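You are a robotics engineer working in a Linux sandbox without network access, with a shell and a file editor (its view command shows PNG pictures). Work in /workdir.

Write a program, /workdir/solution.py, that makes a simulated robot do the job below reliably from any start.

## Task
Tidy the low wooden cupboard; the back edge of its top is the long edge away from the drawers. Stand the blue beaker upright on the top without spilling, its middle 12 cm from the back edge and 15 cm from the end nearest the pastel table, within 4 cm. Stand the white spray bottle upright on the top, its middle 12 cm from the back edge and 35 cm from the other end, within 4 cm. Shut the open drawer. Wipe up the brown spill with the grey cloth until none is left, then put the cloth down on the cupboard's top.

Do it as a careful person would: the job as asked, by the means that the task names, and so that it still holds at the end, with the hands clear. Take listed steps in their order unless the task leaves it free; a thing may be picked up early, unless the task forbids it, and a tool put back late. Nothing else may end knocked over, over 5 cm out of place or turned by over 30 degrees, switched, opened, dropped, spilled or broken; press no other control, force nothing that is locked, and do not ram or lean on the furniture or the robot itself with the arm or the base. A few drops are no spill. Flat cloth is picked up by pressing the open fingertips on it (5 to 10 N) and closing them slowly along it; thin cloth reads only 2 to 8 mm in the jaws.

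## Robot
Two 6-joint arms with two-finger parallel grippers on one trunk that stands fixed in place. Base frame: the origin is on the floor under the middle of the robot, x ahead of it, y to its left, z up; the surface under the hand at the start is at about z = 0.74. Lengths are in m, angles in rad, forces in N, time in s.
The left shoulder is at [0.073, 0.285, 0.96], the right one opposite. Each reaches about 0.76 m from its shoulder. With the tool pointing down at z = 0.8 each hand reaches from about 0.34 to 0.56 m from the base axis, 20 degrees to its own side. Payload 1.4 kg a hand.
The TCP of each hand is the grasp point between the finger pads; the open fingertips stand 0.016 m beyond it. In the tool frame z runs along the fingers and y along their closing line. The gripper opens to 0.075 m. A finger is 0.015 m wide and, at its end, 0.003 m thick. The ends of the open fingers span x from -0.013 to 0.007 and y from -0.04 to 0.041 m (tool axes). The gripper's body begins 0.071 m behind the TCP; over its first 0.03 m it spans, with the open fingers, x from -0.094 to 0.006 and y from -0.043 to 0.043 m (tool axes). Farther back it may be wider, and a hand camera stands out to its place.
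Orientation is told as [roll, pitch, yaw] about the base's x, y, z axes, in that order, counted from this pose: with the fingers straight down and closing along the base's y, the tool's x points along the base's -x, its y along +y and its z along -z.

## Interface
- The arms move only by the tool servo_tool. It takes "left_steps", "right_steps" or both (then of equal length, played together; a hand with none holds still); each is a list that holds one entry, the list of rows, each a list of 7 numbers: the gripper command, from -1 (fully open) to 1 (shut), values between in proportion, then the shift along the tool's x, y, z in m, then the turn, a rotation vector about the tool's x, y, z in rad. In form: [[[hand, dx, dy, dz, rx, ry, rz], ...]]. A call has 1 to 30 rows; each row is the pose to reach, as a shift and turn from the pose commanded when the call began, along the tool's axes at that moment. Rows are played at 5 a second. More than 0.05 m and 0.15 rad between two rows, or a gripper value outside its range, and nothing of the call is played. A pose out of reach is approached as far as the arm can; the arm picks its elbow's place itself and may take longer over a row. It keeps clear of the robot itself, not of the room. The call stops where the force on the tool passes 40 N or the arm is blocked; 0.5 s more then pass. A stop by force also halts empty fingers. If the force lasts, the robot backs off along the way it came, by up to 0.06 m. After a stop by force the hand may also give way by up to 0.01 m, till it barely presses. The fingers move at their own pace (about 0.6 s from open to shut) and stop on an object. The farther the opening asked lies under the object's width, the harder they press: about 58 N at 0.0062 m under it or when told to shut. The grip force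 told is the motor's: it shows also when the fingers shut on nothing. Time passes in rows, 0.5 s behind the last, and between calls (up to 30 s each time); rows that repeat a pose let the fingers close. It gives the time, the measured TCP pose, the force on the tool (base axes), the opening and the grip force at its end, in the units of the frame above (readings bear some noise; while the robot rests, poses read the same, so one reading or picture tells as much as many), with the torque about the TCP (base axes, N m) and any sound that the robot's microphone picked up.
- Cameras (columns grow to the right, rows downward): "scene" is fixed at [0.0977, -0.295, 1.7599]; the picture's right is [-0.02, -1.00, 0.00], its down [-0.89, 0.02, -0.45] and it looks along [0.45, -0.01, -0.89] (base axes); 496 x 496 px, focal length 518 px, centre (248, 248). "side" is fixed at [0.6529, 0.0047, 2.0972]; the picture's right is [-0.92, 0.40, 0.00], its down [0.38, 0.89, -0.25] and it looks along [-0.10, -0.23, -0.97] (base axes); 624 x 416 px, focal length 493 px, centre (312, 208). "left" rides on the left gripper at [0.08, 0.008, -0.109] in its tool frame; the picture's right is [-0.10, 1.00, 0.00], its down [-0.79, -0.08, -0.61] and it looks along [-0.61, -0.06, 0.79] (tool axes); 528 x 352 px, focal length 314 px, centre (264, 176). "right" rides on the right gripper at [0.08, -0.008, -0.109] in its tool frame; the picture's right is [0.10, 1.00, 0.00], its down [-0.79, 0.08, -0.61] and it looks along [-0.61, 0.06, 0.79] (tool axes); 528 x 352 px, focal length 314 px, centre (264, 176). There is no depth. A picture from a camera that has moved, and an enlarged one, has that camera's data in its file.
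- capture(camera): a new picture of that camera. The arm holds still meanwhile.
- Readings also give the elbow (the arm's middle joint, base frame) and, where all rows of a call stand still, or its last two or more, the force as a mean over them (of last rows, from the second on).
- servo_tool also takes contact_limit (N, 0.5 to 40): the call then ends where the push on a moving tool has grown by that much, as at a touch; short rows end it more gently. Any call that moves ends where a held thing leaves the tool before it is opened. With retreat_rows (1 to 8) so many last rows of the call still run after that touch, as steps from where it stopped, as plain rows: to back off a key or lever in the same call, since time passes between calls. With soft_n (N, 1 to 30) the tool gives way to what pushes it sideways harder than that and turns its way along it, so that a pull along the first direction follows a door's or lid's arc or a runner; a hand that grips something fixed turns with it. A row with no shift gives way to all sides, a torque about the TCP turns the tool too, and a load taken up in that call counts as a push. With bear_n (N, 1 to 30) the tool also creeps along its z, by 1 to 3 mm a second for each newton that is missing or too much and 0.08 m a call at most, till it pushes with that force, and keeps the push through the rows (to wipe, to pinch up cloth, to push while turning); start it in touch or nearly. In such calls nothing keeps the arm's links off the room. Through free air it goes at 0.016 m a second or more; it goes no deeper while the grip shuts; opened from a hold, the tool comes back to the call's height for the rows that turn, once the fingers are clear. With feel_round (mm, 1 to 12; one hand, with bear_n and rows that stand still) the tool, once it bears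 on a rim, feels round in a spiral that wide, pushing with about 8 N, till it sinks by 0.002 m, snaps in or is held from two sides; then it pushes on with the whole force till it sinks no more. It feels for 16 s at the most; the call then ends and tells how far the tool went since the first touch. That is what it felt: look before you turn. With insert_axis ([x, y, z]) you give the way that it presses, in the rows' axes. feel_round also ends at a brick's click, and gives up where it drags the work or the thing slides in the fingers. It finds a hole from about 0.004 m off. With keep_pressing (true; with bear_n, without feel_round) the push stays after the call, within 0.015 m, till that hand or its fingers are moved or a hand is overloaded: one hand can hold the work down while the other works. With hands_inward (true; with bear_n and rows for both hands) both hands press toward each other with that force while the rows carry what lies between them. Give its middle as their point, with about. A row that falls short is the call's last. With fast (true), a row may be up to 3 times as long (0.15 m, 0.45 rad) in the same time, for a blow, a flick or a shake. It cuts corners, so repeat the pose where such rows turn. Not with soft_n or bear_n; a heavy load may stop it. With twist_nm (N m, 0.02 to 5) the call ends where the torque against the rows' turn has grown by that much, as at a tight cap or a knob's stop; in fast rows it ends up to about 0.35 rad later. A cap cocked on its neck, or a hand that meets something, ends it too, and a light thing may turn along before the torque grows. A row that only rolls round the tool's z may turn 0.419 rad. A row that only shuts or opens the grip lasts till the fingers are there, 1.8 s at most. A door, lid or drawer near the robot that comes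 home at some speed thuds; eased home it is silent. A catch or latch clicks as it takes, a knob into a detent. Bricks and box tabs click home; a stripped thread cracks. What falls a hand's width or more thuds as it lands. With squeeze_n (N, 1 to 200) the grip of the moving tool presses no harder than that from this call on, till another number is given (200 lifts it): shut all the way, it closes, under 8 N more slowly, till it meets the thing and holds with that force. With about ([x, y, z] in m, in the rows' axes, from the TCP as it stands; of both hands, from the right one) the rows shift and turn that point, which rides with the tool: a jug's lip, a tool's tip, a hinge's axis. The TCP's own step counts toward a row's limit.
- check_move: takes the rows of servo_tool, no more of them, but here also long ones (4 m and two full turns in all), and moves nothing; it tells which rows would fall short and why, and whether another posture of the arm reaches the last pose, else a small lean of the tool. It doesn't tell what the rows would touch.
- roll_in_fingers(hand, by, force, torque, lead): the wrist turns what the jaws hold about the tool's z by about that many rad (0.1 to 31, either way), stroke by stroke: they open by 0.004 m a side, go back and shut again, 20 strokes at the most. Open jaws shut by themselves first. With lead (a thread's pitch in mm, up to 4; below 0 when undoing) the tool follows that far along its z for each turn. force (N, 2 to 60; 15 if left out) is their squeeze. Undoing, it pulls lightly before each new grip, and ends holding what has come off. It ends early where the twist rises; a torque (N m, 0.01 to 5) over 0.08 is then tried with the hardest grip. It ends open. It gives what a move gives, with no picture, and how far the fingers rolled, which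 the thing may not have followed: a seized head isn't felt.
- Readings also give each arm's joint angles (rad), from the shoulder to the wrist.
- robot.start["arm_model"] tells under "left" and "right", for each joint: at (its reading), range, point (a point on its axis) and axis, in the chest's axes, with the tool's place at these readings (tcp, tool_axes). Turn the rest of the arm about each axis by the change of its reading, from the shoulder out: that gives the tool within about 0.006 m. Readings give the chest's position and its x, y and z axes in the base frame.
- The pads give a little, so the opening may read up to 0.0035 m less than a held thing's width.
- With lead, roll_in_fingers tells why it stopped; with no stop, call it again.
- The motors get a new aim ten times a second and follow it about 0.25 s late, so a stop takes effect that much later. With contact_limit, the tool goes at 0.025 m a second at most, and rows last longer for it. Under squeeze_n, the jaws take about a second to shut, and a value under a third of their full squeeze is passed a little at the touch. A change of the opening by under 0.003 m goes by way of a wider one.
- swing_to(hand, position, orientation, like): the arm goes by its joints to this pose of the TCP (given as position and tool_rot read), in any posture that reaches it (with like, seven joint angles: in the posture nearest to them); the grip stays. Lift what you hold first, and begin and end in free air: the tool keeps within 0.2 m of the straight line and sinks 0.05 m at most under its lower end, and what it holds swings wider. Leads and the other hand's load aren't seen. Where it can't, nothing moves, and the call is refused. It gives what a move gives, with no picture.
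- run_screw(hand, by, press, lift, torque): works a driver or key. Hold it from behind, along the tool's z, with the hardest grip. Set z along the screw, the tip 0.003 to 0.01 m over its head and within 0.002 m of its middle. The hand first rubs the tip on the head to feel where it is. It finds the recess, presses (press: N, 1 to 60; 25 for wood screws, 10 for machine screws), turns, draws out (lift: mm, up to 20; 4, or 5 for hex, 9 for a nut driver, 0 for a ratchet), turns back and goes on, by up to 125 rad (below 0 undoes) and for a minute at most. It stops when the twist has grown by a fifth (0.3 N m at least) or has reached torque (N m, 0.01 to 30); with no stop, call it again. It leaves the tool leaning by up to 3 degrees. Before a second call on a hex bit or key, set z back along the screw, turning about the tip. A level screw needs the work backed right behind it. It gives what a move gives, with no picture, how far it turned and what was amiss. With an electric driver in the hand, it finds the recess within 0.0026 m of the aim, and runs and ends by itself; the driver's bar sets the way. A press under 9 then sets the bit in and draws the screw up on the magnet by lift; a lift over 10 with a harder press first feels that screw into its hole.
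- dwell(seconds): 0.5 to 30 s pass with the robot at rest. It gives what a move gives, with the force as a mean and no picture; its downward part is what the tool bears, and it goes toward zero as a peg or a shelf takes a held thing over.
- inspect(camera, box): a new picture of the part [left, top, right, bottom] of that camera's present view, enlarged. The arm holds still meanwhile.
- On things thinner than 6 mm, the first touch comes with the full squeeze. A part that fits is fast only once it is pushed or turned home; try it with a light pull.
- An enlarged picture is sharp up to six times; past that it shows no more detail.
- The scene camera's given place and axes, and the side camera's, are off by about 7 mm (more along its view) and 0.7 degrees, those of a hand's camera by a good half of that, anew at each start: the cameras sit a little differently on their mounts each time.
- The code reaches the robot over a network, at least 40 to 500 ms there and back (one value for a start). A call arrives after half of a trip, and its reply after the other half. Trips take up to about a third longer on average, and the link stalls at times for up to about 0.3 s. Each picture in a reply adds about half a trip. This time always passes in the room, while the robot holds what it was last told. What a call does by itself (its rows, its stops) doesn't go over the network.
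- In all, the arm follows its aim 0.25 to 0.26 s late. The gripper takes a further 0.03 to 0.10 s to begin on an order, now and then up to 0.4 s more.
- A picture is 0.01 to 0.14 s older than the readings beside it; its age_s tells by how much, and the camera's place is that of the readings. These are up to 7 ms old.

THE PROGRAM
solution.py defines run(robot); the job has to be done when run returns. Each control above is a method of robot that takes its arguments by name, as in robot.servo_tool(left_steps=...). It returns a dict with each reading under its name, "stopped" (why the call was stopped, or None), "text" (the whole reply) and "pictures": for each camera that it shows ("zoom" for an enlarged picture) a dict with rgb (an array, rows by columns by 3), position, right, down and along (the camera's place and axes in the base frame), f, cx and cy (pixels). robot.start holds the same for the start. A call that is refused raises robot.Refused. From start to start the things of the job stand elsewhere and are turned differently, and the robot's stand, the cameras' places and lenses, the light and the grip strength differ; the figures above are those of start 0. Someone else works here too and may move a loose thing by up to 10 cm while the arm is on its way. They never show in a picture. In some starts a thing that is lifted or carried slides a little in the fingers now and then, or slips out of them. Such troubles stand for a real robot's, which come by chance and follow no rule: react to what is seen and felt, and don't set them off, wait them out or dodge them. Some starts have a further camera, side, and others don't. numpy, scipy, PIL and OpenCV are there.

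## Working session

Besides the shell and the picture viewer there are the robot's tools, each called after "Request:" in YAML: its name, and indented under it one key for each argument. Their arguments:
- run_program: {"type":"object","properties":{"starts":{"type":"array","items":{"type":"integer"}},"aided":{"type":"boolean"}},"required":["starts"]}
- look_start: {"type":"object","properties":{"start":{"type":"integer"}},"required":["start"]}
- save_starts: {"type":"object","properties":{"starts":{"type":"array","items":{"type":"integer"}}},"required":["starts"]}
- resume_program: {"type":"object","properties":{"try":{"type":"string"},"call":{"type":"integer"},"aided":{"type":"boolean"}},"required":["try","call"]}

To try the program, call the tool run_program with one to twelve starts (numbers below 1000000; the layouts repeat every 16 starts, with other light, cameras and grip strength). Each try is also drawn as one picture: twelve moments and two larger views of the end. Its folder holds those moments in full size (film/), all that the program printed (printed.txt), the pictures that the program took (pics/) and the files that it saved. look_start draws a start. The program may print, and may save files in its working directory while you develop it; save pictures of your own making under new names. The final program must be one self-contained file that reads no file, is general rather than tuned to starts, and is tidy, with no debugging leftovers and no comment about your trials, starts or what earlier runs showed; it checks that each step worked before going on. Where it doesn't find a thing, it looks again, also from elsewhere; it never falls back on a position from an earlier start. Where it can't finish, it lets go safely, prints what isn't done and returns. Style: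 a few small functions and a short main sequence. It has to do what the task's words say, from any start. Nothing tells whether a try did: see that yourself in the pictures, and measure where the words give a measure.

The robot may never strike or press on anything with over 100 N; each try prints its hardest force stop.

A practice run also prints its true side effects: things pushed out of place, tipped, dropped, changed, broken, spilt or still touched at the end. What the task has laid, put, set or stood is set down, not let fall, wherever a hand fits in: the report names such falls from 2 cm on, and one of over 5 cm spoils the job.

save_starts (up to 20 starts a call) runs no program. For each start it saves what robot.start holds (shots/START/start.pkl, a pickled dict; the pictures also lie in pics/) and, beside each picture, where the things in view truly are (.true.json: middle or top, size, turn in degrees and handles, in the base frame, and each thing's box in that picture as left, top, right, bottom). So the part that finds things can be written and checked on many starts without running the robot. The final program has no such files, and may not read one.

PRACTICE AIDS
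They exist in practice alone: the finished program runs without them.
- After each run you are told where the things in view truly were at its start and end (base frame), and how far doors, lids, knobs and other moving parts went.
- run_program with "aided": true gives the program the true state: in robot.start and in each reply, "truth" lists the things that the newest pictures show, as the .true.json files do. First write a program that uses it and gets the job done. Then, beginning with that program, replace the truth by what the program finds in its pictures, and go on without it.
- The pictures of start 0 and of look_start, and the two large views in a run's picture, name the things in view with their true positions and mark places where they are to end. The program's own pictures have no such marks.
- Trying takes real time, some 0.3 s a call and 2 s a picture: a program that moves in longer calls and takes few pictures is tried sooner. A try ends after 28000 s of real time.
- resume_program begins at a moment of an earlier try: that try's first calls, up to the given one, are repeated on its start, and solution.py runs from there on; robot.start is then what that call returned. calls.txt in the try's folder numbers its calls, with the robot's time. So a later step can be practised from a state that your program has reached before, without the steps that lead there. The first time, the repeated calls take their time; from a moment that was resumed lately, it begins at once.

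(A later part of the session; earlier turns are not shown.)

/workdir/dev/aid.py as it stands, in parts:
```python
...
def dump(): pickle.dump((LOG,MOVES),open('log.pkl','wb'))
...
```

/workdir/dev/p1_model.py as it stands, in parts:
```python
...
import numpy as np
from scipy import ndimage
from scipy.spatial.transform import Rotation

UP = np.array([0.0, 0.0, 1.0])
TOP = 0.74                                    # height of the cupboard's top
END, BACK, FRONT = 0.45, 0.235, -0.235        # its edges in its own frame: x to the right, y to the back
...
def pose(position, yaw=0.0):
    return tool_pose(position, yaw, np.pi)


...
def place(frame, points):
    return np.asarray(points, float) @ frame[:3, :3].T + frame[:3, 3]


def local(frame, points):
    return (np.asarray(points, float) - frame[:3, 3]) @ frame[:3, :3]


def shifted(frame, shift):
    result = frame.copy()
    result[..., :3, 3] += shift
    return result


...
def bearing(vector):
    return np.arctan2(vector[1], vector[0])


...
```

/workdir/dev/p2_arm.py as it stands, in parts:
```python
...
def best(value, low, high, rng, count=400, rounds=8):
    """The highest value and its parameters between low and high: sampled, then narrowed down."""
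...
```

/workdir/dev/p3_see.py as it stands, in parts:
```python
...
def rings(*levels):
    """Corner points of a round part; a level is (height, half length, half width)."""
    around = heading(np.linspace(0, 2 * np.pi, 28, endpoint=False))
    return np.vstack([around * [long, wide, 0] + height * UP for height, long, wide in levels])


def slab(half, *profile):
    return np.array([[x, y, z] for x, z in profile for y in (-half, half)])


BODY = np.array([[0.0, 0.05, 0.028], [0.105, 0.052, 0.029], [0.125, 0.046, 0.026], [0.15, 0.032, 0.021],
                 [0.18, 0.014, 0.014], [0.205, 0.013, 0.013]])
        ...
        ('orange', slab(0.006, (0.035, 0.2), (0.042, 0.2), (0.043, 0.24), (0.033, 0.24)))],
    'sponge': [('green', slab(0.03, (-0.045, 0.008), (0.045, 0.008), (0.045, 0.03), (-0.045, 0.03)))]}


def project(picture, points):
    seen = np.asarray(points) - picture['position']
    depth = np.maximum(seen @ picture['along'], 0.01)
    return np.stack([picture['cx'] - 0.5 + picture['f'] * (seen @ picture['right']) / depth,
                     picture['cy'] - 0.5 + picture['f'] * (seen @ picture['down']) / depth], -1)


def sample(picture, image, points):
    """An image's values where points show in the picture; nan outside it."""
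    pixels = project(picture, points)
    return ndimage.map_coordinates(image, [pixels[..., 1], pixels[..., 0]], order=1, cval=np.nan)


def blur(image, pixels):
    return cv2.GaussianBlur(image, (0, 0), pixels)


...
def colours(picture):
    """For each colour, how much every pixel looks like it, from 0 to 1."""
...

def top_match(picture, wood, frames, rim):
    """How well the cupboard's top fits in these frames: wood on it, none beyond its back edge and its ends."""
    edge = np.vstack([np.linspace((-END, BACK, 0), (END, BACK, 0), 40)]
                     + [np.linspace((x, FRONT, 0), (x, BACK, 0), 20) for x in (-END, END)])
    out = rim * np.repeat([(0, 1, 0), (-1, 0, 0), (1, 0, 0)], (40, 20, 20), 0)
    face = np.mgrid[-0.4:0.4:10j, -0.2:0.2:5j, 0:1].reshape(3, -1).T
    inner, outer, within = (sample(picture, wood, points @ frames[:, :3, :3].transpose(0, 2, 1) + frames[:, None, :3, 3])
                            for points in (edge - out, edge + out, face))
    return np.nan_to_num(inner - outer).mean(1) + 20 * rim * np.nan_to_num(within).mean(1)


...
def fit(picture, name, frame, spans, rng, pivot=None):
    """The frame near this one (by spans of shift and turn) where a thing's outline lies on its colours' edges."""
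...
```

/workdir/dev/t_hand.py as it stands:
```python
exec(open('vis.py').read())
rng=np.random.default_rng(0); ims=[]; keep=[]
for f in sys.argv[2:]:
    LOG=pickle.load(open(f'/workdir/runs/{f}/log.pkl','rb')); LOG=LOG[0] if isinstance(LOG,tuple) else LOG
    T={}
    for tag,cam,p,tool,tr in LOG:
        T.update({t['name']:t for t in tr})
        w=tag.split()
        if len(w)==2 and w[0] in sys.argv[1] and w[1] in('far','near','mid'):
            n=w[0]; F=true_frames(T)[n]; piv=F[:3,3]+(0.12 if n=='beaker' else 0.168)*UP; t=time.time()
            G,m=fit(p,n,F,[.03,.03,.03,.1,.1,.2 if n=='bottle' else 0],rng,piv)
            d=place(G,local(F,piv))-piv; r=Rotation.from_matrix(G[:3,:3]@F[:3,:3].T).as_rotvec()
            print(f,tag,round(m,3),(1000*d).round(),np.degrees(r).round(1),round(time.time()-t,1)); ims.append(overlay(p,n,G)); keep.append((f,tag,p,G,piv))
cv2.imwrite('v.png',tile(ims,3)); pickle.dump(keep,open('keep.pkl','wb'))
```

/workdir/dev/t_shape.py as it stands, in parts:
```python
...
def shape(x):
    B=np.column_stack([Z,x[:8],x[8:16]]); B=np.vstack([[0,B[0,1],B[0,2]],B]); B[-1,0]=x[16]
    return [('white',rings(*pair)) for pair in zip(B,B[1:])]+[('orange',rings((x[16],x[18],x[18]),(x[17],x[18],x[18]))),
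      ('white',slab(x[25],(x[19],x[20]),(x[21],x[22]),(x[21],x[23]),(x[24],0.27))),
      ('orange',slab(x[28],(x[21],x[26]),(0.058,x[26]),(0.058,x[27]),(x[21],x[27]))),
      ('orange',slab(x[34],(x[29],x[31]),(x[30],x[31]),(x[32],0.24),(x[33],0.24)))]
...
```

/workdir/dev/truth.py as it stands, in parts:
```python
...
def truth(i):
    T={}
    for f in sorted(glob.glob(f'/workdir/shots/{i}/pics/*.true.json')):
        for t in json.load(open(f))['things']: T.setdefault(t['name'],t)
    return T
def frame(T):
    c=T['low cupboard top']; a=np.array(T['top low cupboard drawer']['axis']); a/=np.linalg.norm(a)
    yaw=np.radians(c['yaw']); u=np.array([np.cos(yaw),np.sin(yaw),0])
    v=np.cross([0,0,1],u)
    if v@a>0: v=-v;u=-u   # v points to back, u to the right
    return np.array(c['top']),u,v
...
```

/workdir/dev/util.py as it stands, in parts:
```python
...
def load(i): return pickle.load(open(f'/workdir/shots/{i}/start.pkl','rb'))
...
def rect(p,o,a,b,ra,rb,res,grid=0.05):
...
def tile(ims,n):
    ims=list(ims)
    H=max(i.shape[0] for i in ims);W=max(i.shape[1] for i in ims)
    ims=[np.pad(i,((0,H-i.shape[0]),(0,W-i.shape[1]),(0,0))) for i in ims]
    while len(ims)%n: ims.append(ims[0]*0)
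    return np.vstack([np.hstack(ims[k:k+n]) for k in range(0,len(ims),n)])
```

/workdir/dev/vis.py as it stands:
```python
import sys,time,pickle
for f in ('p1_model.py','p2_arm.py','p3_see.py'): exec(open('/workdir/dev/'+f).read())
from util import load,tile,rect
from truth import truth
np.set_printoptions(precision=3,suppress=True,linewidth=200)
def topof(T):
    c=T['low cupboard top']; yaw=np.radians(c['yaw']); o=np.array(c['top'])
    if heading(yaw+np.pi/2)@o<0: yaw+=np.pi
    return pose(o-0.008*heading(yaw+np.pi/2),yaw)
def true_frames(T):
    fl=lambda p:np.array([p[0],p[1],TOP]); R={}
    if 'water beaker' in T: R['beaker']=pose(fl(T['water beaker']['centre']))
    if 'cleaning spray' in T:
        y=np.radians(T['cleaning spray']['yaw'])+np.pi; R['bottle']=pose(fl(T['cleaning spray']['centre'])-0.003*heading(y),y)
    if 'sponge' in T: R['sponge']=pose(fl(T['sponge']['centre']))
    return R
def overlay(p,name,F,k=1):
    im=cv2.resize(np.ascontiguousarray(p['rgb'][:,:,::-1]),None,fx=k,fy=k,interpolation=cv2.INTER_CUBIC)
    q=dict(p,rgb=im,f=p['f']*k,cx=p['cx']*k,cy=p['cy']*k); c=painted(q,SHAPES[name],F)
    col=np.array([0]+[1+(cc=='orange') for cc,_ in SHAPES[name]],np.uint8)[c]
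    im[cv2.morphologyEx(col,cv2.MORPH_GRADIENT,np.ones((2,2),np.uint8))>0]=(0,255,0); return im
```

Request:
run_program:
  starts: [0,1,3,5,20]
  aided: true

```text
start 0: the program ran to its end; ended at 23 s after 13 calls; force stops 0; side effects: none; picture: runs/028_start0/film.png
truly, at the start (base frame, m): water beaker middle [0.464, -0.585, 0.805], turned 99.0 degrees; low cupboard top top [0.506, -0.364, 0.74], turned -135.0 degrees; cleaning spray middle [0.787, -0.207, 0.875], turned 121.0 degrees; top low cupboard drawer middle [0.371, -0.23, 0.355], slid to 0.1 (shut 0.0, open 0.365); dusting rag middle [0.637, -0.102, 0.743]; sponge middle [0.385, -0.421, 0.756]; left low cupboard door middle [0.496, -0.039, 0.61], turned to 0.0 degrees (shut 0.0, open 108.0); right low cupboard door middle [0.181, -0.355, 0.61], turned to 0.0 degrees (shut 0.0, open 108.0)
truly, at the end (base frame, m): water beaker middle [0.464, -0.585, 0.805], turned 99.0 degrees; low cupboard top top [0.506, -0.364, 0.74], turned -135.0 degrees; cleaning spray middle [0.787, -0.207, 0.875], turned 121.0 degrees; top low cupboard drawer middle [0.371, -0.23, 0.355], slid to 0.1 (shut 0.0, open 0.365); dusting rag middle [0.637, -0.102, 0.743]; cleaning spray trigger middle [0.805, -0.238, 0.965], turned to -0.0 degrees (shut 0.0, open 20.0); sponge middle [0.385, -0.421, 0.756]; left low cupboard door middle [0.496, -0.039, 0.61], turned to 0.0 degrees (shut 0.0, open 108.0)
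truly, parts that move: top low cupboard drawer slides from 0 (shut) to 365 (open) mm: 100 at the start, 100 to 100 on the way, 100 at the end; left low cupboard door turns from 0 (shut) to 108 (open) degrees: 0 at the start, 0 to 0 on the way, 0 at the end; right low cupboard door turns from 0 (shut) to 108 (open) degrees: 0 at the start, 0 to 0 on the way, 0 at the end; cleaning spray trigger turns from 0 (shut) to 20 (open) degrees: -0 at the start, -0 to -0 on the way, -0 at the end

start 1: the program ran to its end; ended at 15 s after 12 calls; force stops 0; side effects: none; picture: runs/028_start1/film.png
truly, at the start (base frame, m): water beaker middle [0.697, 0.473, 0.805], turned 16.0 degrees; low cupboard top top [0.506, 0.435, 0.74], turned -45.0 degrees; cleaning spray middle [0.355, 0.828, 0.875], turned -115.0 degrees; top low cupboard drawer middle [0.371, 0.301, 0.355], slid to 0.1 (shut 0.0, open 0.365); dusting rag middle [0.243, 0.566, 0.743]; sponge middle [0.595, 0.241, 0.756]; left low cupboard door middle [0.181, 0.425, 0.61], turned to 0.0 degrees (shut 0.0, open 108.0); right low cupboard door middle [0.496, 0.11, 0.61], turned to 0.0 degrees (shut 0.0, open 108.0)
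truly, at the end (base frame, m): water beaker middle [0.697, 0.473, 0.805], turned 16.0 degrees; low cupboard top top [0.506, 0.435, 0.74], turned -45.0 degrees; cleaning spray middle [0.355, 0.828, 0.875], turned -115.0 degrees; top low cupboard drawer middle [0.371, 0.301, 0.355], slid to 0.1 (shut 0.0, open 0.365); dusting rag middle [0.243, 0.566, 0.743]; cleaning spray trigger middle [0.37, 0.862, 0.965], turned to -0.0 degrees (shut 0.0, open 20.0); left low cupboard door middle [0.181, 0.425, 0.61], turned to 0.0 degrees (shut 0.0, open 108.0)
truly, parts that move: top low cupboard drawer slides from 0 (shut) to 365 (open) mm: 100 at the start, 100 to 100 on the way, 100 at the end; left low cupboard door turns from 0 (shut) to 108 (open) degrees: 0 at the start, 0 to 0 on the way, 0 at the end; right low cupboard door turns from 0 (shut) to 108 (open) degrees: 0 at the start, 0 to 0 on the way, 0 at the end; cleaning spray trigger turns from 0 (shut) to 20 (open) degrees: -0 at the start, -0 to -0 on the way, -0 at the end

start 3: the program ran to its end; ended at 17 s after 12 calls; force stops 0; side effects: none; picture: runs/028_start3/film.png
truly, at the start (base frame, m): water beaker middle [0.549, -0.459, 0.805], turned -172.0 degrees; low cupboard top top [0.576, -0.293, 0.74], turned -135.0 degrees; cleaning spray middle [0.816, -0.276, 0.875], turned 155.0 degrees; top low cupboard drawer middle [0.442, -0.159, 0.355], slid to 0.1 (shut 0.0, open 0.365); dusting rag middle [0.708, -0.031, 0.743]; lid middle [0.006, -0.701, 0.877], turned -135.0 degrees; sponge middle [0.337, -0.47, 0.756]; spare rice jar middle [0.006, -0.701, 0.807], turned -135.0 degrees; rice bath jar middle [-0.049, -0.813, 0.794], turned -135.0 degrees; grimy pastel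 middle [-0.134, -0.672, 0.751], turned -49.0 degrees; grimy pastel middle [-0.156, -0.693, 0.751], turned -44.0 degrees; white dish middle [-0.156, -0.693, 0.747], turned -135.0 degrees
truly, at the end (base frame, m): water beaker middle [0.549, -0.459, 0.805], turned -172.0 degrees; low cupboard top top [0.576, -0.293, 0.74], turned -135.0 degrees; cleaning spray middle [0.816, -0.276, 0.875], turned 155.0 degrees; top low cupboard drawer middle [0.442, -0.159, 0.355], slid to 0.1 (shut 0.0, open 0.365); dusting rag middle [0.708, -0.031, 0.743]; cleaning spray trigger middle [0.849, -0.292, 0.965], turned to -0.0 degrees (shut 0.0, open 20.0); sponge middle [0.337, -0.47, 0.756]
truly, parts that move: top low cupboard drawer slides from 0 (shut) to 365 (open) mm: 100 at the start, 100 to 100 on the way, 100 at the end; cleaning spray trigger turns from 0 (shut) to 20 (open) degrees: -0 at the start, -0 to -0 on the way, -0 at the end; left low cupboard door turns from 0 (shut) to 108 (open) degrees: 0 at the start, 0 to 0 on the way, 0 at the end

start 5: the program ran to its end; ended at 19 s after 12 calls; force stops 0; side effects: none; picture: runs/028_start5/film.png
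truly, at the start (base frame, m): water beaker middle [0.194, -0.591, 0.805], turned -82.0 degrees; low cupboard top top [0.3, -0.515, 0.74], turned -180.0 degrees; cleaning spray middle [0.514, -0.697, 0.875], turned 163.0 degrees; top low cupboard drawer middle [0.3, -0.325, 0.355], slid to 0.1 (shut 0.0, open 0.365); dusting rag middle [0.578, -0.422, 0.743]; sponge middle [0.005, -0.47, 0.756]; cleaning spray trigger middle [0.549, -0.708, 0.965], turned to -0.0 degrees (shut 0.0, open 20.0)
truly, at the end (base frame, m): water beaker middle [0.194, -0.591, 0.805], turned -82.0 degrees; low cupboard top top [0.3, -0.515, 0.74], turned -180.0 degrees; cleaning spray middle [0.514, -0.697, 0.875], turned 163.0 degrees; top low cupboard drawer middle [0.3, -0.325, 0.355], slid to 0.1 (shut 0.0, open 0.365); dusting rag middle [0.578, -0.422, 0.743]; cleaning spray trigger middle [0.549, -0.708, 0.965], turned to -0.0 degrees (shut 0.0, open 20.0); sponge middle [0.005, -0.47, 0.756]
truly, parts that move: top low cupboard drawer slides from 0 (shut) to 365 (open) mm: 100 at the start, 100 to 100 on the way, 100 at the end; cleaning spray trigger turns from 0 (shut) to 20 (open) degrees: -0 at the start, -0 to -0 on the way, -0 at the end; left low cupboard door turns from 0 (shut) to 108 (open) degrees: 0 at the start, 0 to 0 on the way, 0 at the end

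start 20: the program ran to its end; ended at 20 s after 12 calls; force stops 0; side effects: none; picture: runs/028_start20/film.png
truly, at the start (base frame, m): water beaker middle [0.174, -0.652, 0.805], turned 43.0 degrees; low cupboard top top [0.3, -0.515, 0.74], turned -180.0 degrees; cleaning spray middle [0.544, -0.632, 0.875], turned -139.0 degrees; top low cupboard drawer middle [0.3, -0.325, 0.355], slid to 0.1 (shut 0.0, open 0.365); dusting rag middle [0.578, -0.422, 0.743]; sponge middle [0.017, -0.47, 0.756]
truly, at the end (base frame, m): water beaker middle [0.174, -0.652, 0.805], turned 43.0 degrees; low cupboard top top [0.3, -0.515, 0.74], turned -180.0 degrees; cleaning spray middle [0.544, -0.632, 0.875], turned -139.0 degrees; top low cupboard drawer middle [0.3, -0.325, 0.355], slid to 0.1 (shut 0.0, open 0.365); dusting rag middle [0.578, -0.422, 0.743]; cleaning spray trigger middle [0.572, -0.608, 0.965], turned to -0.0 degrees (shut 0.0, open 20.0); sponge middle [0.017, -0.47, 0.756]
truly, parts that move: top low cupboard drawer slides from 0 (shut) to 365 (open) mm: 100 at the start, 100 to 100 on the way, 100 at the end; cleaning spray trigger turns from 0 (shut) to 20 (open) degrees: -0 at the start, -0 to -0 on the way, -0 at the end; left low cupboard door turns from 0 (shut) to 108 (open) degrees: 0 at the start, 0 to 0 on the way, 0 at the end
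```

```bash
cd /workdir/dev; cat > t_whole.py <<'E'
exec(open('vis.py').read())
rng=np.random.default_rng(0); ims=[]; keep=[]; sc=[]
for i in (0,1,3,5,20):
    LOG=pickle.load(open(f'/workdir/runs/028_start{i}/log.pkl','rb'))[0]; T=truth(i); F=true_frames(T)['bottle']
    sc.append(cv2.resize(np.ascontiguousarray(LOG[1][2]['rgb'][:,:,::-1]),(352,352)))
    for tag,cam,p,tool,tr in LOG:
        if tag=='bottle whole':
            piv=F[:3,3]+0.14*UP; G,m=fit(p,'bottle',F,[.04,.04,.04,.1,.1,.1],rng,piv)
            print(i,round(m,3),(1000*(place(G,local(F,piv))-piv)).round()); ims.append(overlay(p,'bottle',G)[:,110:430]); keep.append((i,p,G,piv))
cv2.imwrite('v.png',np.vstack([np.pad(tile(ims,5),((0,0),(0,160),(0,0))),tile(sc,5)])); pickle.dump(keep,open('keep2.pkl','wb'))
E
python t_whole.py
```

```text
0 0.282 [ 5. 10. 25.]
0 0.178 [-0.  6. 25.]
1 0.242 [-7. 11. 21.]
1 0.216 [-3. 11. 27.]
3 0.277 [ 29. -22.  -1.]
3 0.183 [ 1. -3. -8.]
5 0.33 [ -4.  19. -20.]
5 0.145 [ 42.   3. -16.]
20 0.315 [ 1. -5.  3.]
20 0.181 [31. -8.  6.]
```

View /workdir/dev/v.png

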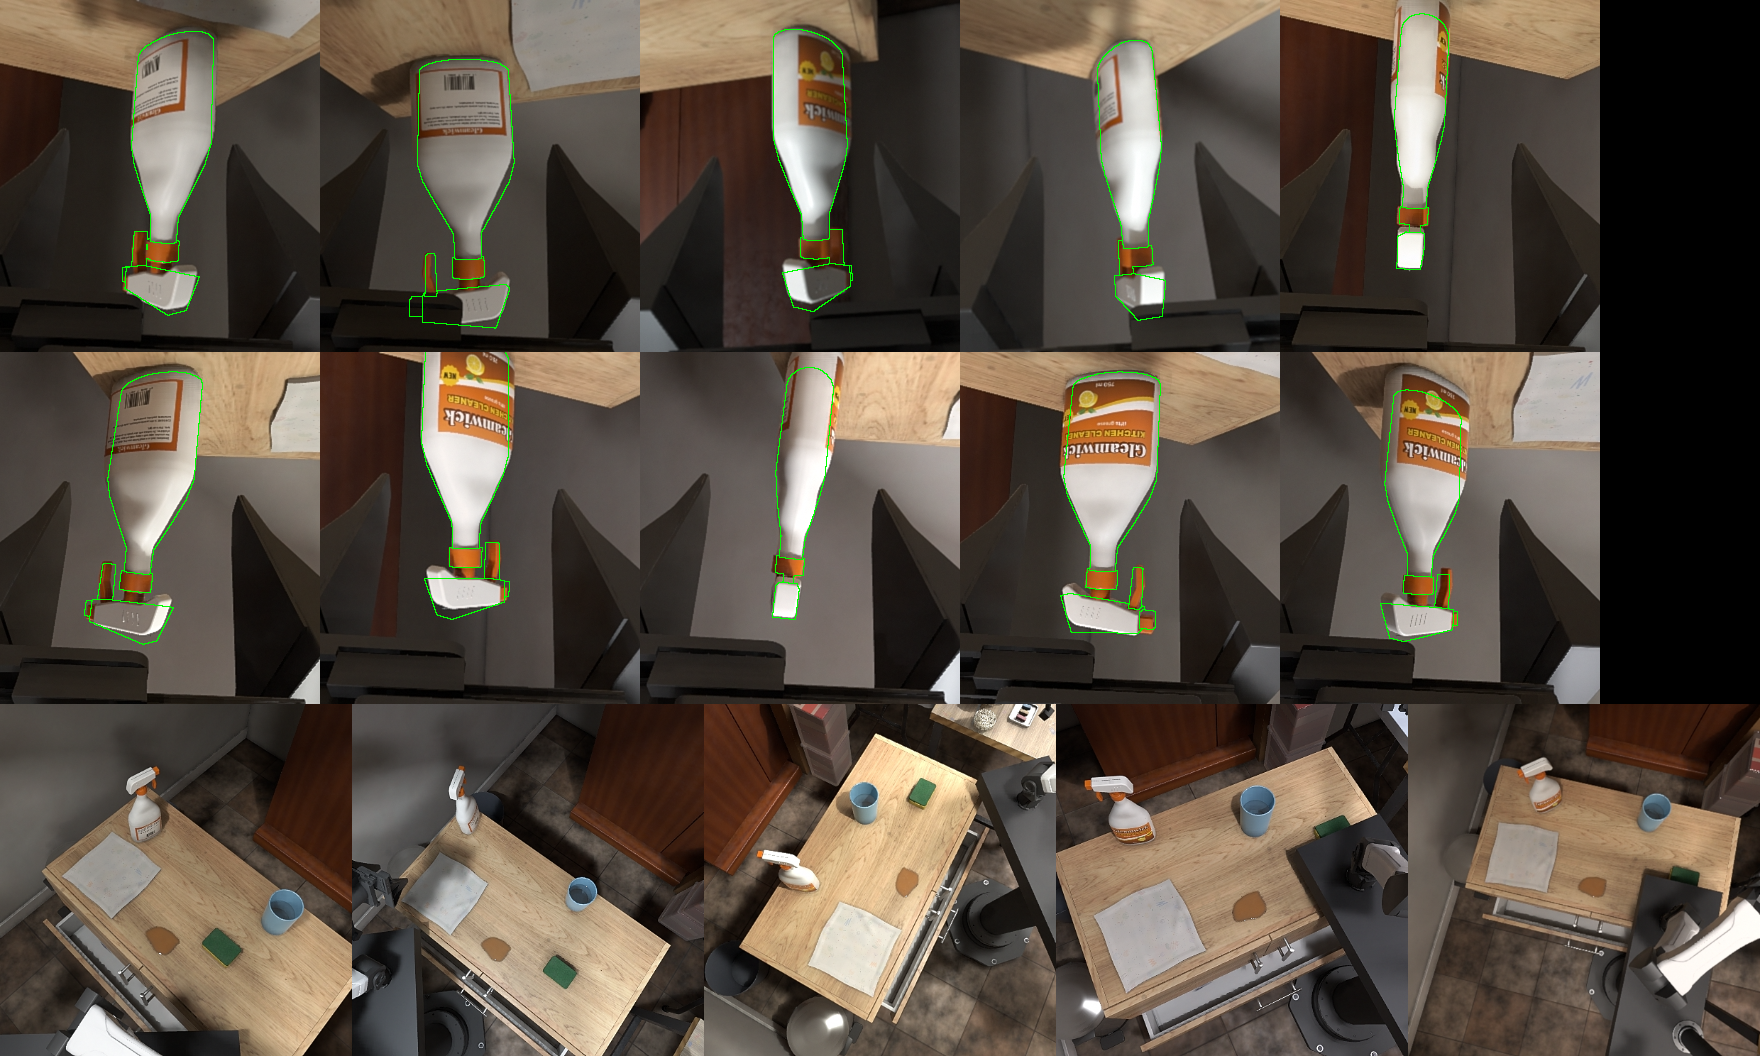

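```bash
cd /workdir/dev; cat > t_rect.py <<'E'
exec(open('vis.py').read())
keep=pickle.load(open('keep2.pkl','rb')); ims=[]
for k,ax in ((8,0),(1,0),(4,1)):
    i,p,G,piv=keep[k]
    if k==4:
        d=(p['position']-G[:3,3]); d[2]=0; d/=np.linalg.norm(d); G=shifted(G,0.03*d-0.006*UP)
    p=dict(p,rgb=np.clip(p['rgb']*1.3,0,255).astype(np.uint8))
    ims.append(rect(p,G[:3,3],G[:3,ax],G[:3,2],(-0.07,0.07),(-0.02,0.29),0.0003,0.01))
cv2.imwrite('v.png',tile(ims,3))
E
python t_rect.py
```

```text
(no output)
```

View /workdir/dev/v.png

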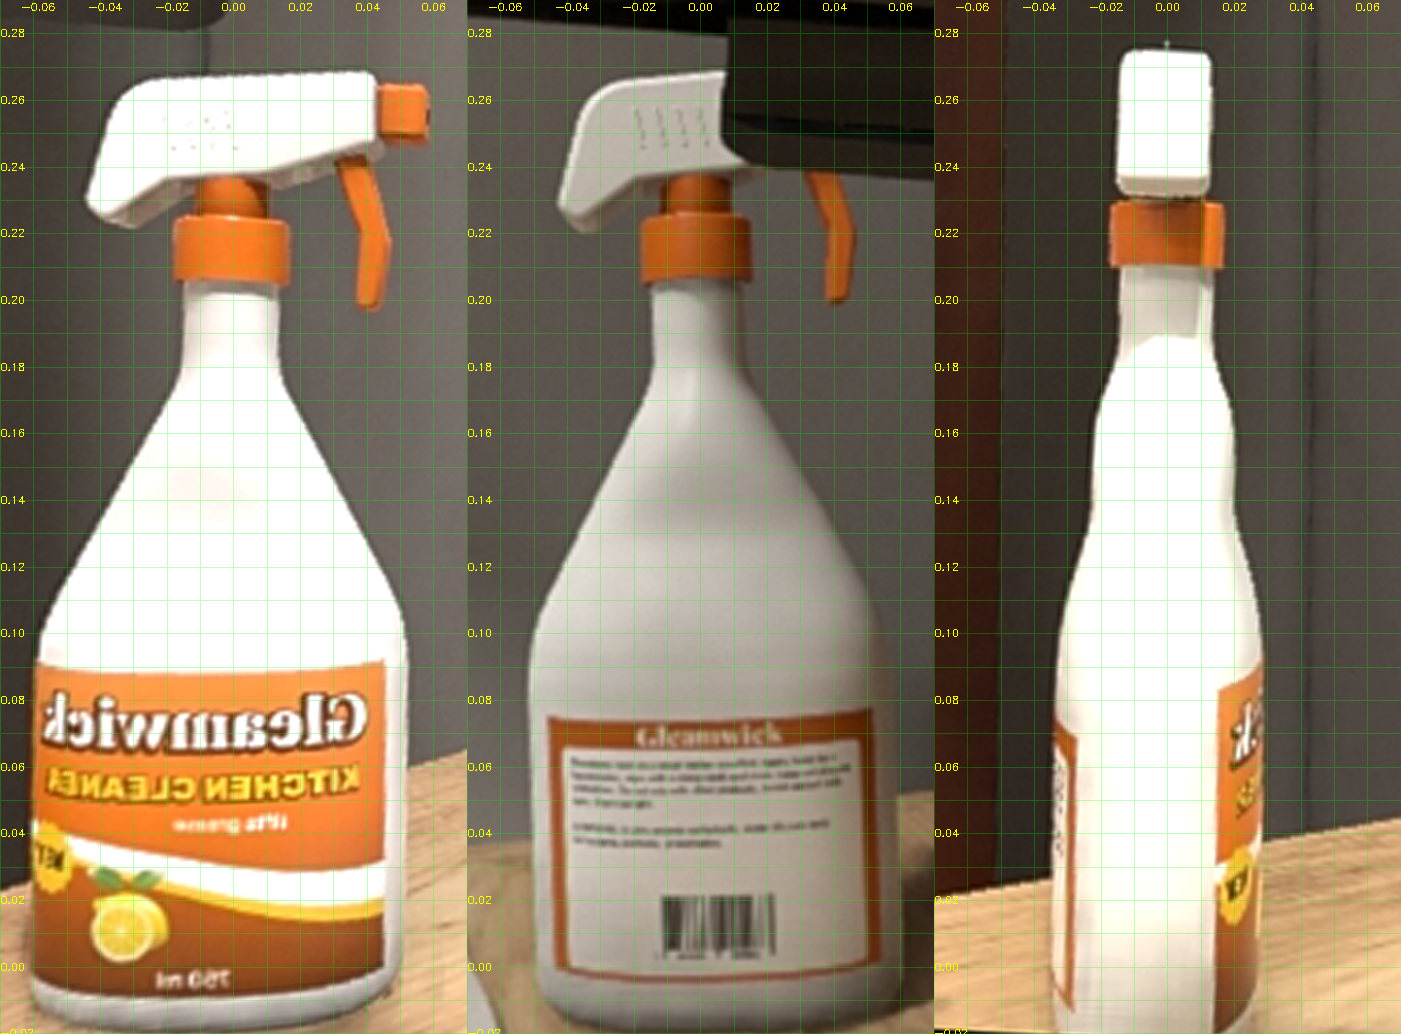

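```bash
cd /workdir/dev; python - <<'E'
s=open('p3_see.py').read()
old=s[s.index("BODY = np.array"):s.index("    'sponge':")]
s=s.replace(old,'''BODY = np.array([[0.0, 0.052, 0.028], [0.097, 0.0535, 0.029], [0.113, 0.05, 0.0273], [0.137, 0.038, 0.021],
                 [0.165, 0.0223, 0.0197], [0.184, 0.014, 0.0137], [0.21, 0.0135, 0.0135]])
TRIGGER = slab(0.006, (0.037, 0.202), (0.044, 0.202), (0.0465, 0.221), (0.04, 0.245), (0.032, 0.245))
HEEL = slab(0.012, (-0.041, 0.232), (-0.031, 0.226), (-0.018, 0.24), (-0.023, 0.268), (-0.033, 0.262))
SHAPES = {
    'beaker': [('blue', rings((0, 0.04, 0.04), (0.13, 0.0445, 0.0445)))],
    'bottle': [('white', rings(*pair)) for pair in zip(BODY, BODY[1:])] + [
        ('orange', rings((0.21, 0.0163, 0.0163), (0.228, 0.0163, 0.0163))),
        ('orange', rings((0.228, 0.01, 0.01), (0.24, 0.01, 0.01))),
        ('white', slab(0.012, (-0.023, 0.24), (0.01, 0.241), (0.043, 0.249), (0.043, 0.27), (-0.023, 0.268))),
        ('orange', slab(0.008, (0.043, 0.25), (0.0575, 0.25), (0.0575, 0.266), (0.043, 0.266))),
        ('orange', TRIGGER), ('white', HEEL)],
''')
open('p3_see.py','w').write(s)
E
sed -i 's/\[.03,.03,.03,.1,.1,.2/[.04,.04,.04,.12,.12,.2/' t_hand.py; python t_hand.py bottle 010_start0 010_start1 010_start10
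python - <<'E'
import pickle,numpy as np,glob
np.set_printoptions(precision=0,suppress=True,linewidth=200)
for f in sorted(glob.glob('/workdir/runs/02[48]_*/log.pkl')+glob.glob('/workdir/runs/025_*/log.pkl')):
    M=pickle.load(open(f,'rb'))[1]; out=[]
    for side in('left','right'):
        A=[[] for _ in range(6)]
        for s,before,rows,goal,q,_,F,Mo,stop in M:
            if s!=side or stop or len(rows)<3 or np.abs(q-rows[-1]).max()>0.05: continue
            d=rows[-1]-rows[-3]
            for j in range(6):
                if abs(d[j])>0.02: A[j].append((np.sign(d[j]),1000*(rows[-1][j]-q[j])))
        if sum(map(len,A))>14: out.append((side[0],np.array([np.mean([a*b for a,b in x]) if x else np.nan for x in A]),np.array([np.std([a*b for a,b in x]) if x else np.nan for x in A])))
    print(f[14:25],*out)
E
```

```text
010_start0 bottle far 0.278 [-5.  0. 32.] [-3.1 -6.9 -7.1] 5.0
010_start0 bottle near 0.229 [-25.  -3.  14.] [-5.5 -3.4 -1.1] 5.3
010_start0 bottle mid 0.231 [-12.   0.  23.] [-3.9 -4.5 -4.7] 6.3
010_start1 bottle far 0.21 [-15.   2.  28.] [ 0.9  1.7 -0. ] 4.8
010_start1 bottle near 0.211 [-14.   2.  26.] [2.2 0.8 0.1] 5.3
010_start1 bottle mid 0.149 [-7. 13. 33.] [ 7.6 -3.6  1.1] 5.4
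010_start10 bottle far 0.289 [-21.   2.  28.] [ 1.5 -3.2 -0.4] 5.0
010_start10 bottle near 0.271 [-19.   0.  25.] [ 1.2 -4.3  2.5] 5.4
010_start10 bottle mid 0.229 [-15.  -2.  27.] [ 0.1 -4.1 10.2] 6.3
024_start1/ ('l', array([ 7.,  9., 12.,  9., nan, 18.]), array([ 2.,  8.,  6.,  7., nan,  8.]))
024_start2/ ('r', array([-7.,  9., 11.,  4., nan,  4.]), array([ 6.,  9.,  9., 13., nan,  5.]))
024_start4/ ('r', array([ 5.,  9.,  7.,  6.,  4., 15.]), array([ 3., 11.,  7.,  6.,  0.,  5.]))
025_start0/ ('l', array([ 0., 11., 10., 15., nan,  2.]), array([ 5.,  4.,  4.,  7., nan,  1.]))
025_start1/ ('l', array([10.,  8.,  8.,  8., 13.,  8.]), array([ 8.,  7.,  4.,  7., 11.,  5.]))
025_start10 ('r', array([-0.,  7.,  6.,  5., 13.,  8.]), array([8., 7., 9., 7., 9., 4.]))
025_start2/ ('l', array([ 2.,  1.,  4.,  9., 12.,  2.]), array([3., 3., 3., 3., 4., 1.]))
025_start4/ ('r', array([ 7.,  7.,  2.,  6., 12.,  6.]), array([4., 6., 9., 0., 5., 3.]))
025_start8/ ('r', array([4., 7., 6., 4., 3., 8.]), array([2., 5., 4., 2., 3., 1.]))
028_start0/ ('r', array([13.,  7.,  6., -4., 13.,  8.]), array([10., 14., 17., 10.,  5.,  3.]))
028_start1/ ('l', array([ 9., -1.,  4.,  6., 16., 11.]), array([ 5.,  1.,  4., 12.,  5.,  7.]))
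028_start20
028_start3/ ('r', array([ 2., 10., -2., -0., 10.,  5.]), array([1., 7., 9., 9., 2., 2.]))
028_start5/ ('r', array([ 4.,  7.,  3., -3.,  9., 13.]), array([ 4.,  4.,  6., 12.,  3.,  4.]))
```

```bash
cd /workdir/dev; python - <<'E'
s=open('p3_see.py').read()
s=s[:s.index("def top_match(")]
old=s[s.index("def sample("):s.index("def blur(")]
s=s.replace(old,'''def sample(picture, image, points):
    """An image's values where rows of points show in the picture; nan outside it."""
    return cv2.remap(image, np.float32(project(picture, points)), None, cv2.INTER_LINEAR, borderValue=np.nan)


''')
s+='''def outline(picture, shape, frame, spacing):
    """The colour edges that a thing shows: for each colour, points and their outward directions in its frame."""
    canvas, hulls = np.full(picture['rgb'].shape[:2], -1, np.float32), {}
    eye = local(frame, picture['position'])
    for part in np.argsort([-np.linalg.norm(points.mean(0) - eye) for _, points in shape]):
        pixels = np.int32(16 * project(picture, place(frame, shape[part][1])))
        hulls[part] = cv2.convexHull(pixels, returnPoints=False)[:, 0]
        cv2.fillConvexPoly(canvas, pixels[hulls[part]], int(part), shift=4)
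    names, edges = np.array([colour for colour, _ in shape] + ['']), {}
    pixel = np.linalg.norm(eye) / picture['f']
    for part, hull in hulls.items():
        loop = shape[part][1][np.append(hull, hull[0])]
        length = np.append(0, np.cumsum(np.linalg.norm(np.diff(loop, axis=0), axis=1)))
        marks = np.arange(0, length[-1], spacing)
        points, ahead = (np.column_stack([np.interp(marks + lead, length, axis) for axis in loop.T]) for lead in (0, 1e-5))
        out = np.cross(ahead - points, points - eye)
        out /= np.linalg.norm(out, axis=1, keepdims=True)
        x, y = np.int32(project(picture, place(frame, [points - 2 * pixel * out, points + 2 * pixel * out])) + 0.5).transpose(2, 0, 1)
        inner, outer = np.int32(canvas[np.clip(y, 0, canvas.shape[0] - 1), np.clip(x, 0, canvas.shape[1] - 1)])
        within = ((x > 8) & (y > 8) & (x < canvas.shape[1] - 8) & (y < canvas.shape[0] - 8)).all(0)
        shown = within & (inner == part) & (names[outer] != names[part])
        edges.setdefault(shape[part][0], []).extend(np.stack([points, out], 1)[shown])
    return {colour: np.array(pairs) for colour, pairs in edges.items() if pairs}


def contrast(picture, maps, edges, frames, rim):
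    """For each frame, how much more the colours show a rim's width inside the edges than outside them."""
    total = np.zeros(len(frames))
    for colour, pairs in edges.items():
        inner, outer = (sample(picture, maps[colour], place(frames, pairs[:, 0] + side * pairs[:, 1])) for side in (-rim, rim))
        total += np.nan_to_num(inner - outer).sum(1)
    return total / max(sum(map(len, edges.values())), 30)


def softened(picture, maps, point, rim):
    pixels = 0.7 * rim * picture['f'] / np.linalg.norm(point - picture['position'])
    return {colour: blur(image, pixels) for colour, image in maps.items()}


def find_top(picture, rng):
    """The frame of the cupboard's top and how well it fits: wood on it, none beyond its back edge and its ends."""
    points = np.vstack([np.linspace((-END, BACK, 0), (END, BACK, 0), 40)]
                       + [np.linspace((x, FRONT, 0), (x, BACK, 0), 20) for x in (-END, END)])
    edges = {'wood': np.stack([points, np.repeat([(0, 1, 0), (-1, 0, 0), (1, 0, 0)], (40, 20, 20), 0)], 1)}
    face, maps = grid((-0.4, 0.4), (-0.2, 0.2), 0.08), colours(picture)
    found, span = np.array([0.4, 0.0, 0.0]), np.array([0.6, 1.0, 1.2])

    def frames(p):
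        return pose(np.column_stack([p[:, :2], np.full(len(p), TOP)]), np.arctan2(p[:, 1], p[:, 0]) - np.pi / 2 + p[:, 2])

    def value(p):
        covered = np.nan_to_num(sample(picture, soft['wood'], place(frames(p), face))).mean(1)
        return contrast(picture, soft, edges, frames(p), rim) + 20 * rim * covered

    for rim, count in ((0.03, 1500), (0.012, 500), (0.004, 200)):
        soft = softened(picture, maps, TOP * UP, rim)
        match, found = best(value, found - span, found + span, rng, count)
        span = np.array([4, 4, 6]) * rim
    return frames(found[None])[0], match


def search(picture, name, top):
    """The frame on the cupboard's top in which a thing shows best, roughly."""
    soft, tried = softened(picture, colours(picture), top[:3, 3], 0.007), []
    shifts = grid((-0.11, 0.11), (-0.12, 0.12), 0.008) @ top[:3, :3].T
    for middle in place(top, grid((-0.33, 0.34), (-0.12, 0.13), 0.22)):
        for yaw in YAWS[name]:
            frames = pose(middle + shifts, np.full(len(shifts), bearing(top[:3, 0]) + yaw))
            edges = outline(picture, SHAPES[name], pose(middle, bearing(top[:3, 0]) + yaw), 0.008)
            values = contrast(picture, soft, edges, frames, 0.007)
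            tried.append((values.max(), frames[values.argmax()]))
    return max(tried, key=lambda pair: pair[0])[1]


def fit(picture, name, frame, spans, rng, pivot):
    """The frame near this one (by spans of shift, and of turn about the pivot) that fits a picture, and how well."""
    maps, spans, found = colours(picture), np.array(spans) + 1e-9, np.zeros(6)

    def frames(p):
        result = pose(pivot + p[:, :3], np.zeros(len(p)))
        result[:, :3, :3] = Rotation.from_rotvec(p[:, 3:]).as_matrix()
        return result @ shifted(frame, -pivot)

    def value(p):
        return contrast(picture, soft, edges, frames(p), rim) - 0.01 * ((p / spans) ** 2).sum(1)

    for rim, reach in ((0.006, 1.0), (0.003, 0.6), (0.0015, 0.3), (0.0015, 0.15)):
        soft = softened(picture, maps, pivot, rim)
        edges = outline(picture, SHAPES[name], frames(found[None])[0], 0.002)
        match, found = best(value, found - reach * spans, found + reach * spans, rng, 200, 14)
    return frames(found[None])[0], match
'''
s=s.replace('''def project(''','''YAWS = {'beaker': [0.0], 'bottle': np.arange(16) * np.pi / 8, 'sponge': np.arange(8) * np.pi / 8}


def grid(xs, ys, step):
    """Points of a level grid over these ranges."""
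    return np.mgrid[xs[0]:xs[1]:step, ys[0]:ys[1]:step, 0:1].reshape(3, -1).T


def project(''').replace("]}\n\n\nYAWS","]}\nYAWS")
open('p3_see.py','w').write(s)
s=open('p1_model.py').read()
s=s.replace("    return np.asarray(points, float) @ frame[:3, :3].T + frame[:3, 3]","    origin = frame[:3, 3] if frame.ndim == 2 else frame[:, None, :3, 3]\n    return np.asarray(points, float) @ frame[..., :3, :3].swapaxes(-1, -2) + origin").replace("from scipy import ndimage\n","")
open('p1_model.py','w').write(s)
s=open('vis.py').read()
s=s[:s.index("    q=dict(p")]+'''    q=dict(p,rgb=im,f=p['f']*k,cx=p['cx']*k,cy=p['cy']*k)
    for c,pairs in outline(q,SHAPES[name],F,0.002).items():
        for x,y in project(q,place(F,pairs[:,0])): cv2.circle(im,(int(x+.5),int(y+.5)),0,(0,255,0) if c!='orange' else (255,255,0),2)
    return im
'''
open('vis.py','w').write(s)
E
python t_hand.py beaker,bottle 010_start0 010_start1 010_start10
```

```text
010_start0 beaker far 0.716 [  2. -19.  16.] [-4.1  1.4  0. ] 0.6
010_start0 beaker near 0.632 [ -1. -18.  13.] [-5.2  0.1  0. ] 0.7
010_start0 beaker mid 0.513 [ -2. -16.  12.] [-6.8 -1.8  0. ] 0.8
010_start0 bottle far 0.371 [-9. -1. 30.] [-3.8 -5.4 -5.1] 1.5
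010_start0 bottle near 0.365 [-11.   0.  27.] [-3.9 -4.8 -4.8] 1.6
010_start0 bottle mid 0.344 [-12.   0.  23.] [-3.9 -4.5 -4.4] 1.5
010_start1 beaker far 0.683 [-1.  3. 19.] [ 3.1 -3.6 -0. ] 0.5
010_start1 beaker near 0.697 [-22.  -1.  13.] [ 4.5 -0.5  0. ] 0.5
010_start1 beaker mid 0.643 [-3.  2. 17.] [ 2.3 -1.1 -0. ] 0.6
010_start1 bottle far 0.447 [-19.  -6.  22.] [-0.7  2.6 -0.2] 1.1
010_start1 bottle near 0.476 [-17.  -3.  22.] [-0.4  2.4 -0.3] 1.4
010_start1 bottle mid 0.393 [-17.  -1.  20.] [ 0.3  2.3 -0.3] 1.3
010_start10 beaker far 0.749 [  5. -10.  22.] [-0.4 -5.8 -0. ] 0.6
010_start10 beaker near 0.719 [  2. -15.  18.] [-0.6 -6.1 -0. ] 0.6
010_start10 beaker mid 0.67 [ -1. -15.  17.] [-0.5 -6.1  0. ] 0.8
010_start10 bottle far 0.357 [-24.   3.  27.] [ 1.7 -2.1 -0.8] 1.5
010_start10 bottle near 0.373 [-21.   1.  24.] [ 1.8 -3.4 -0.4] 1.7
010_start10 bottle mid 0.306 [-18.  -1.  23.] [ 1.6 -3.7  2.3] 1.6
```

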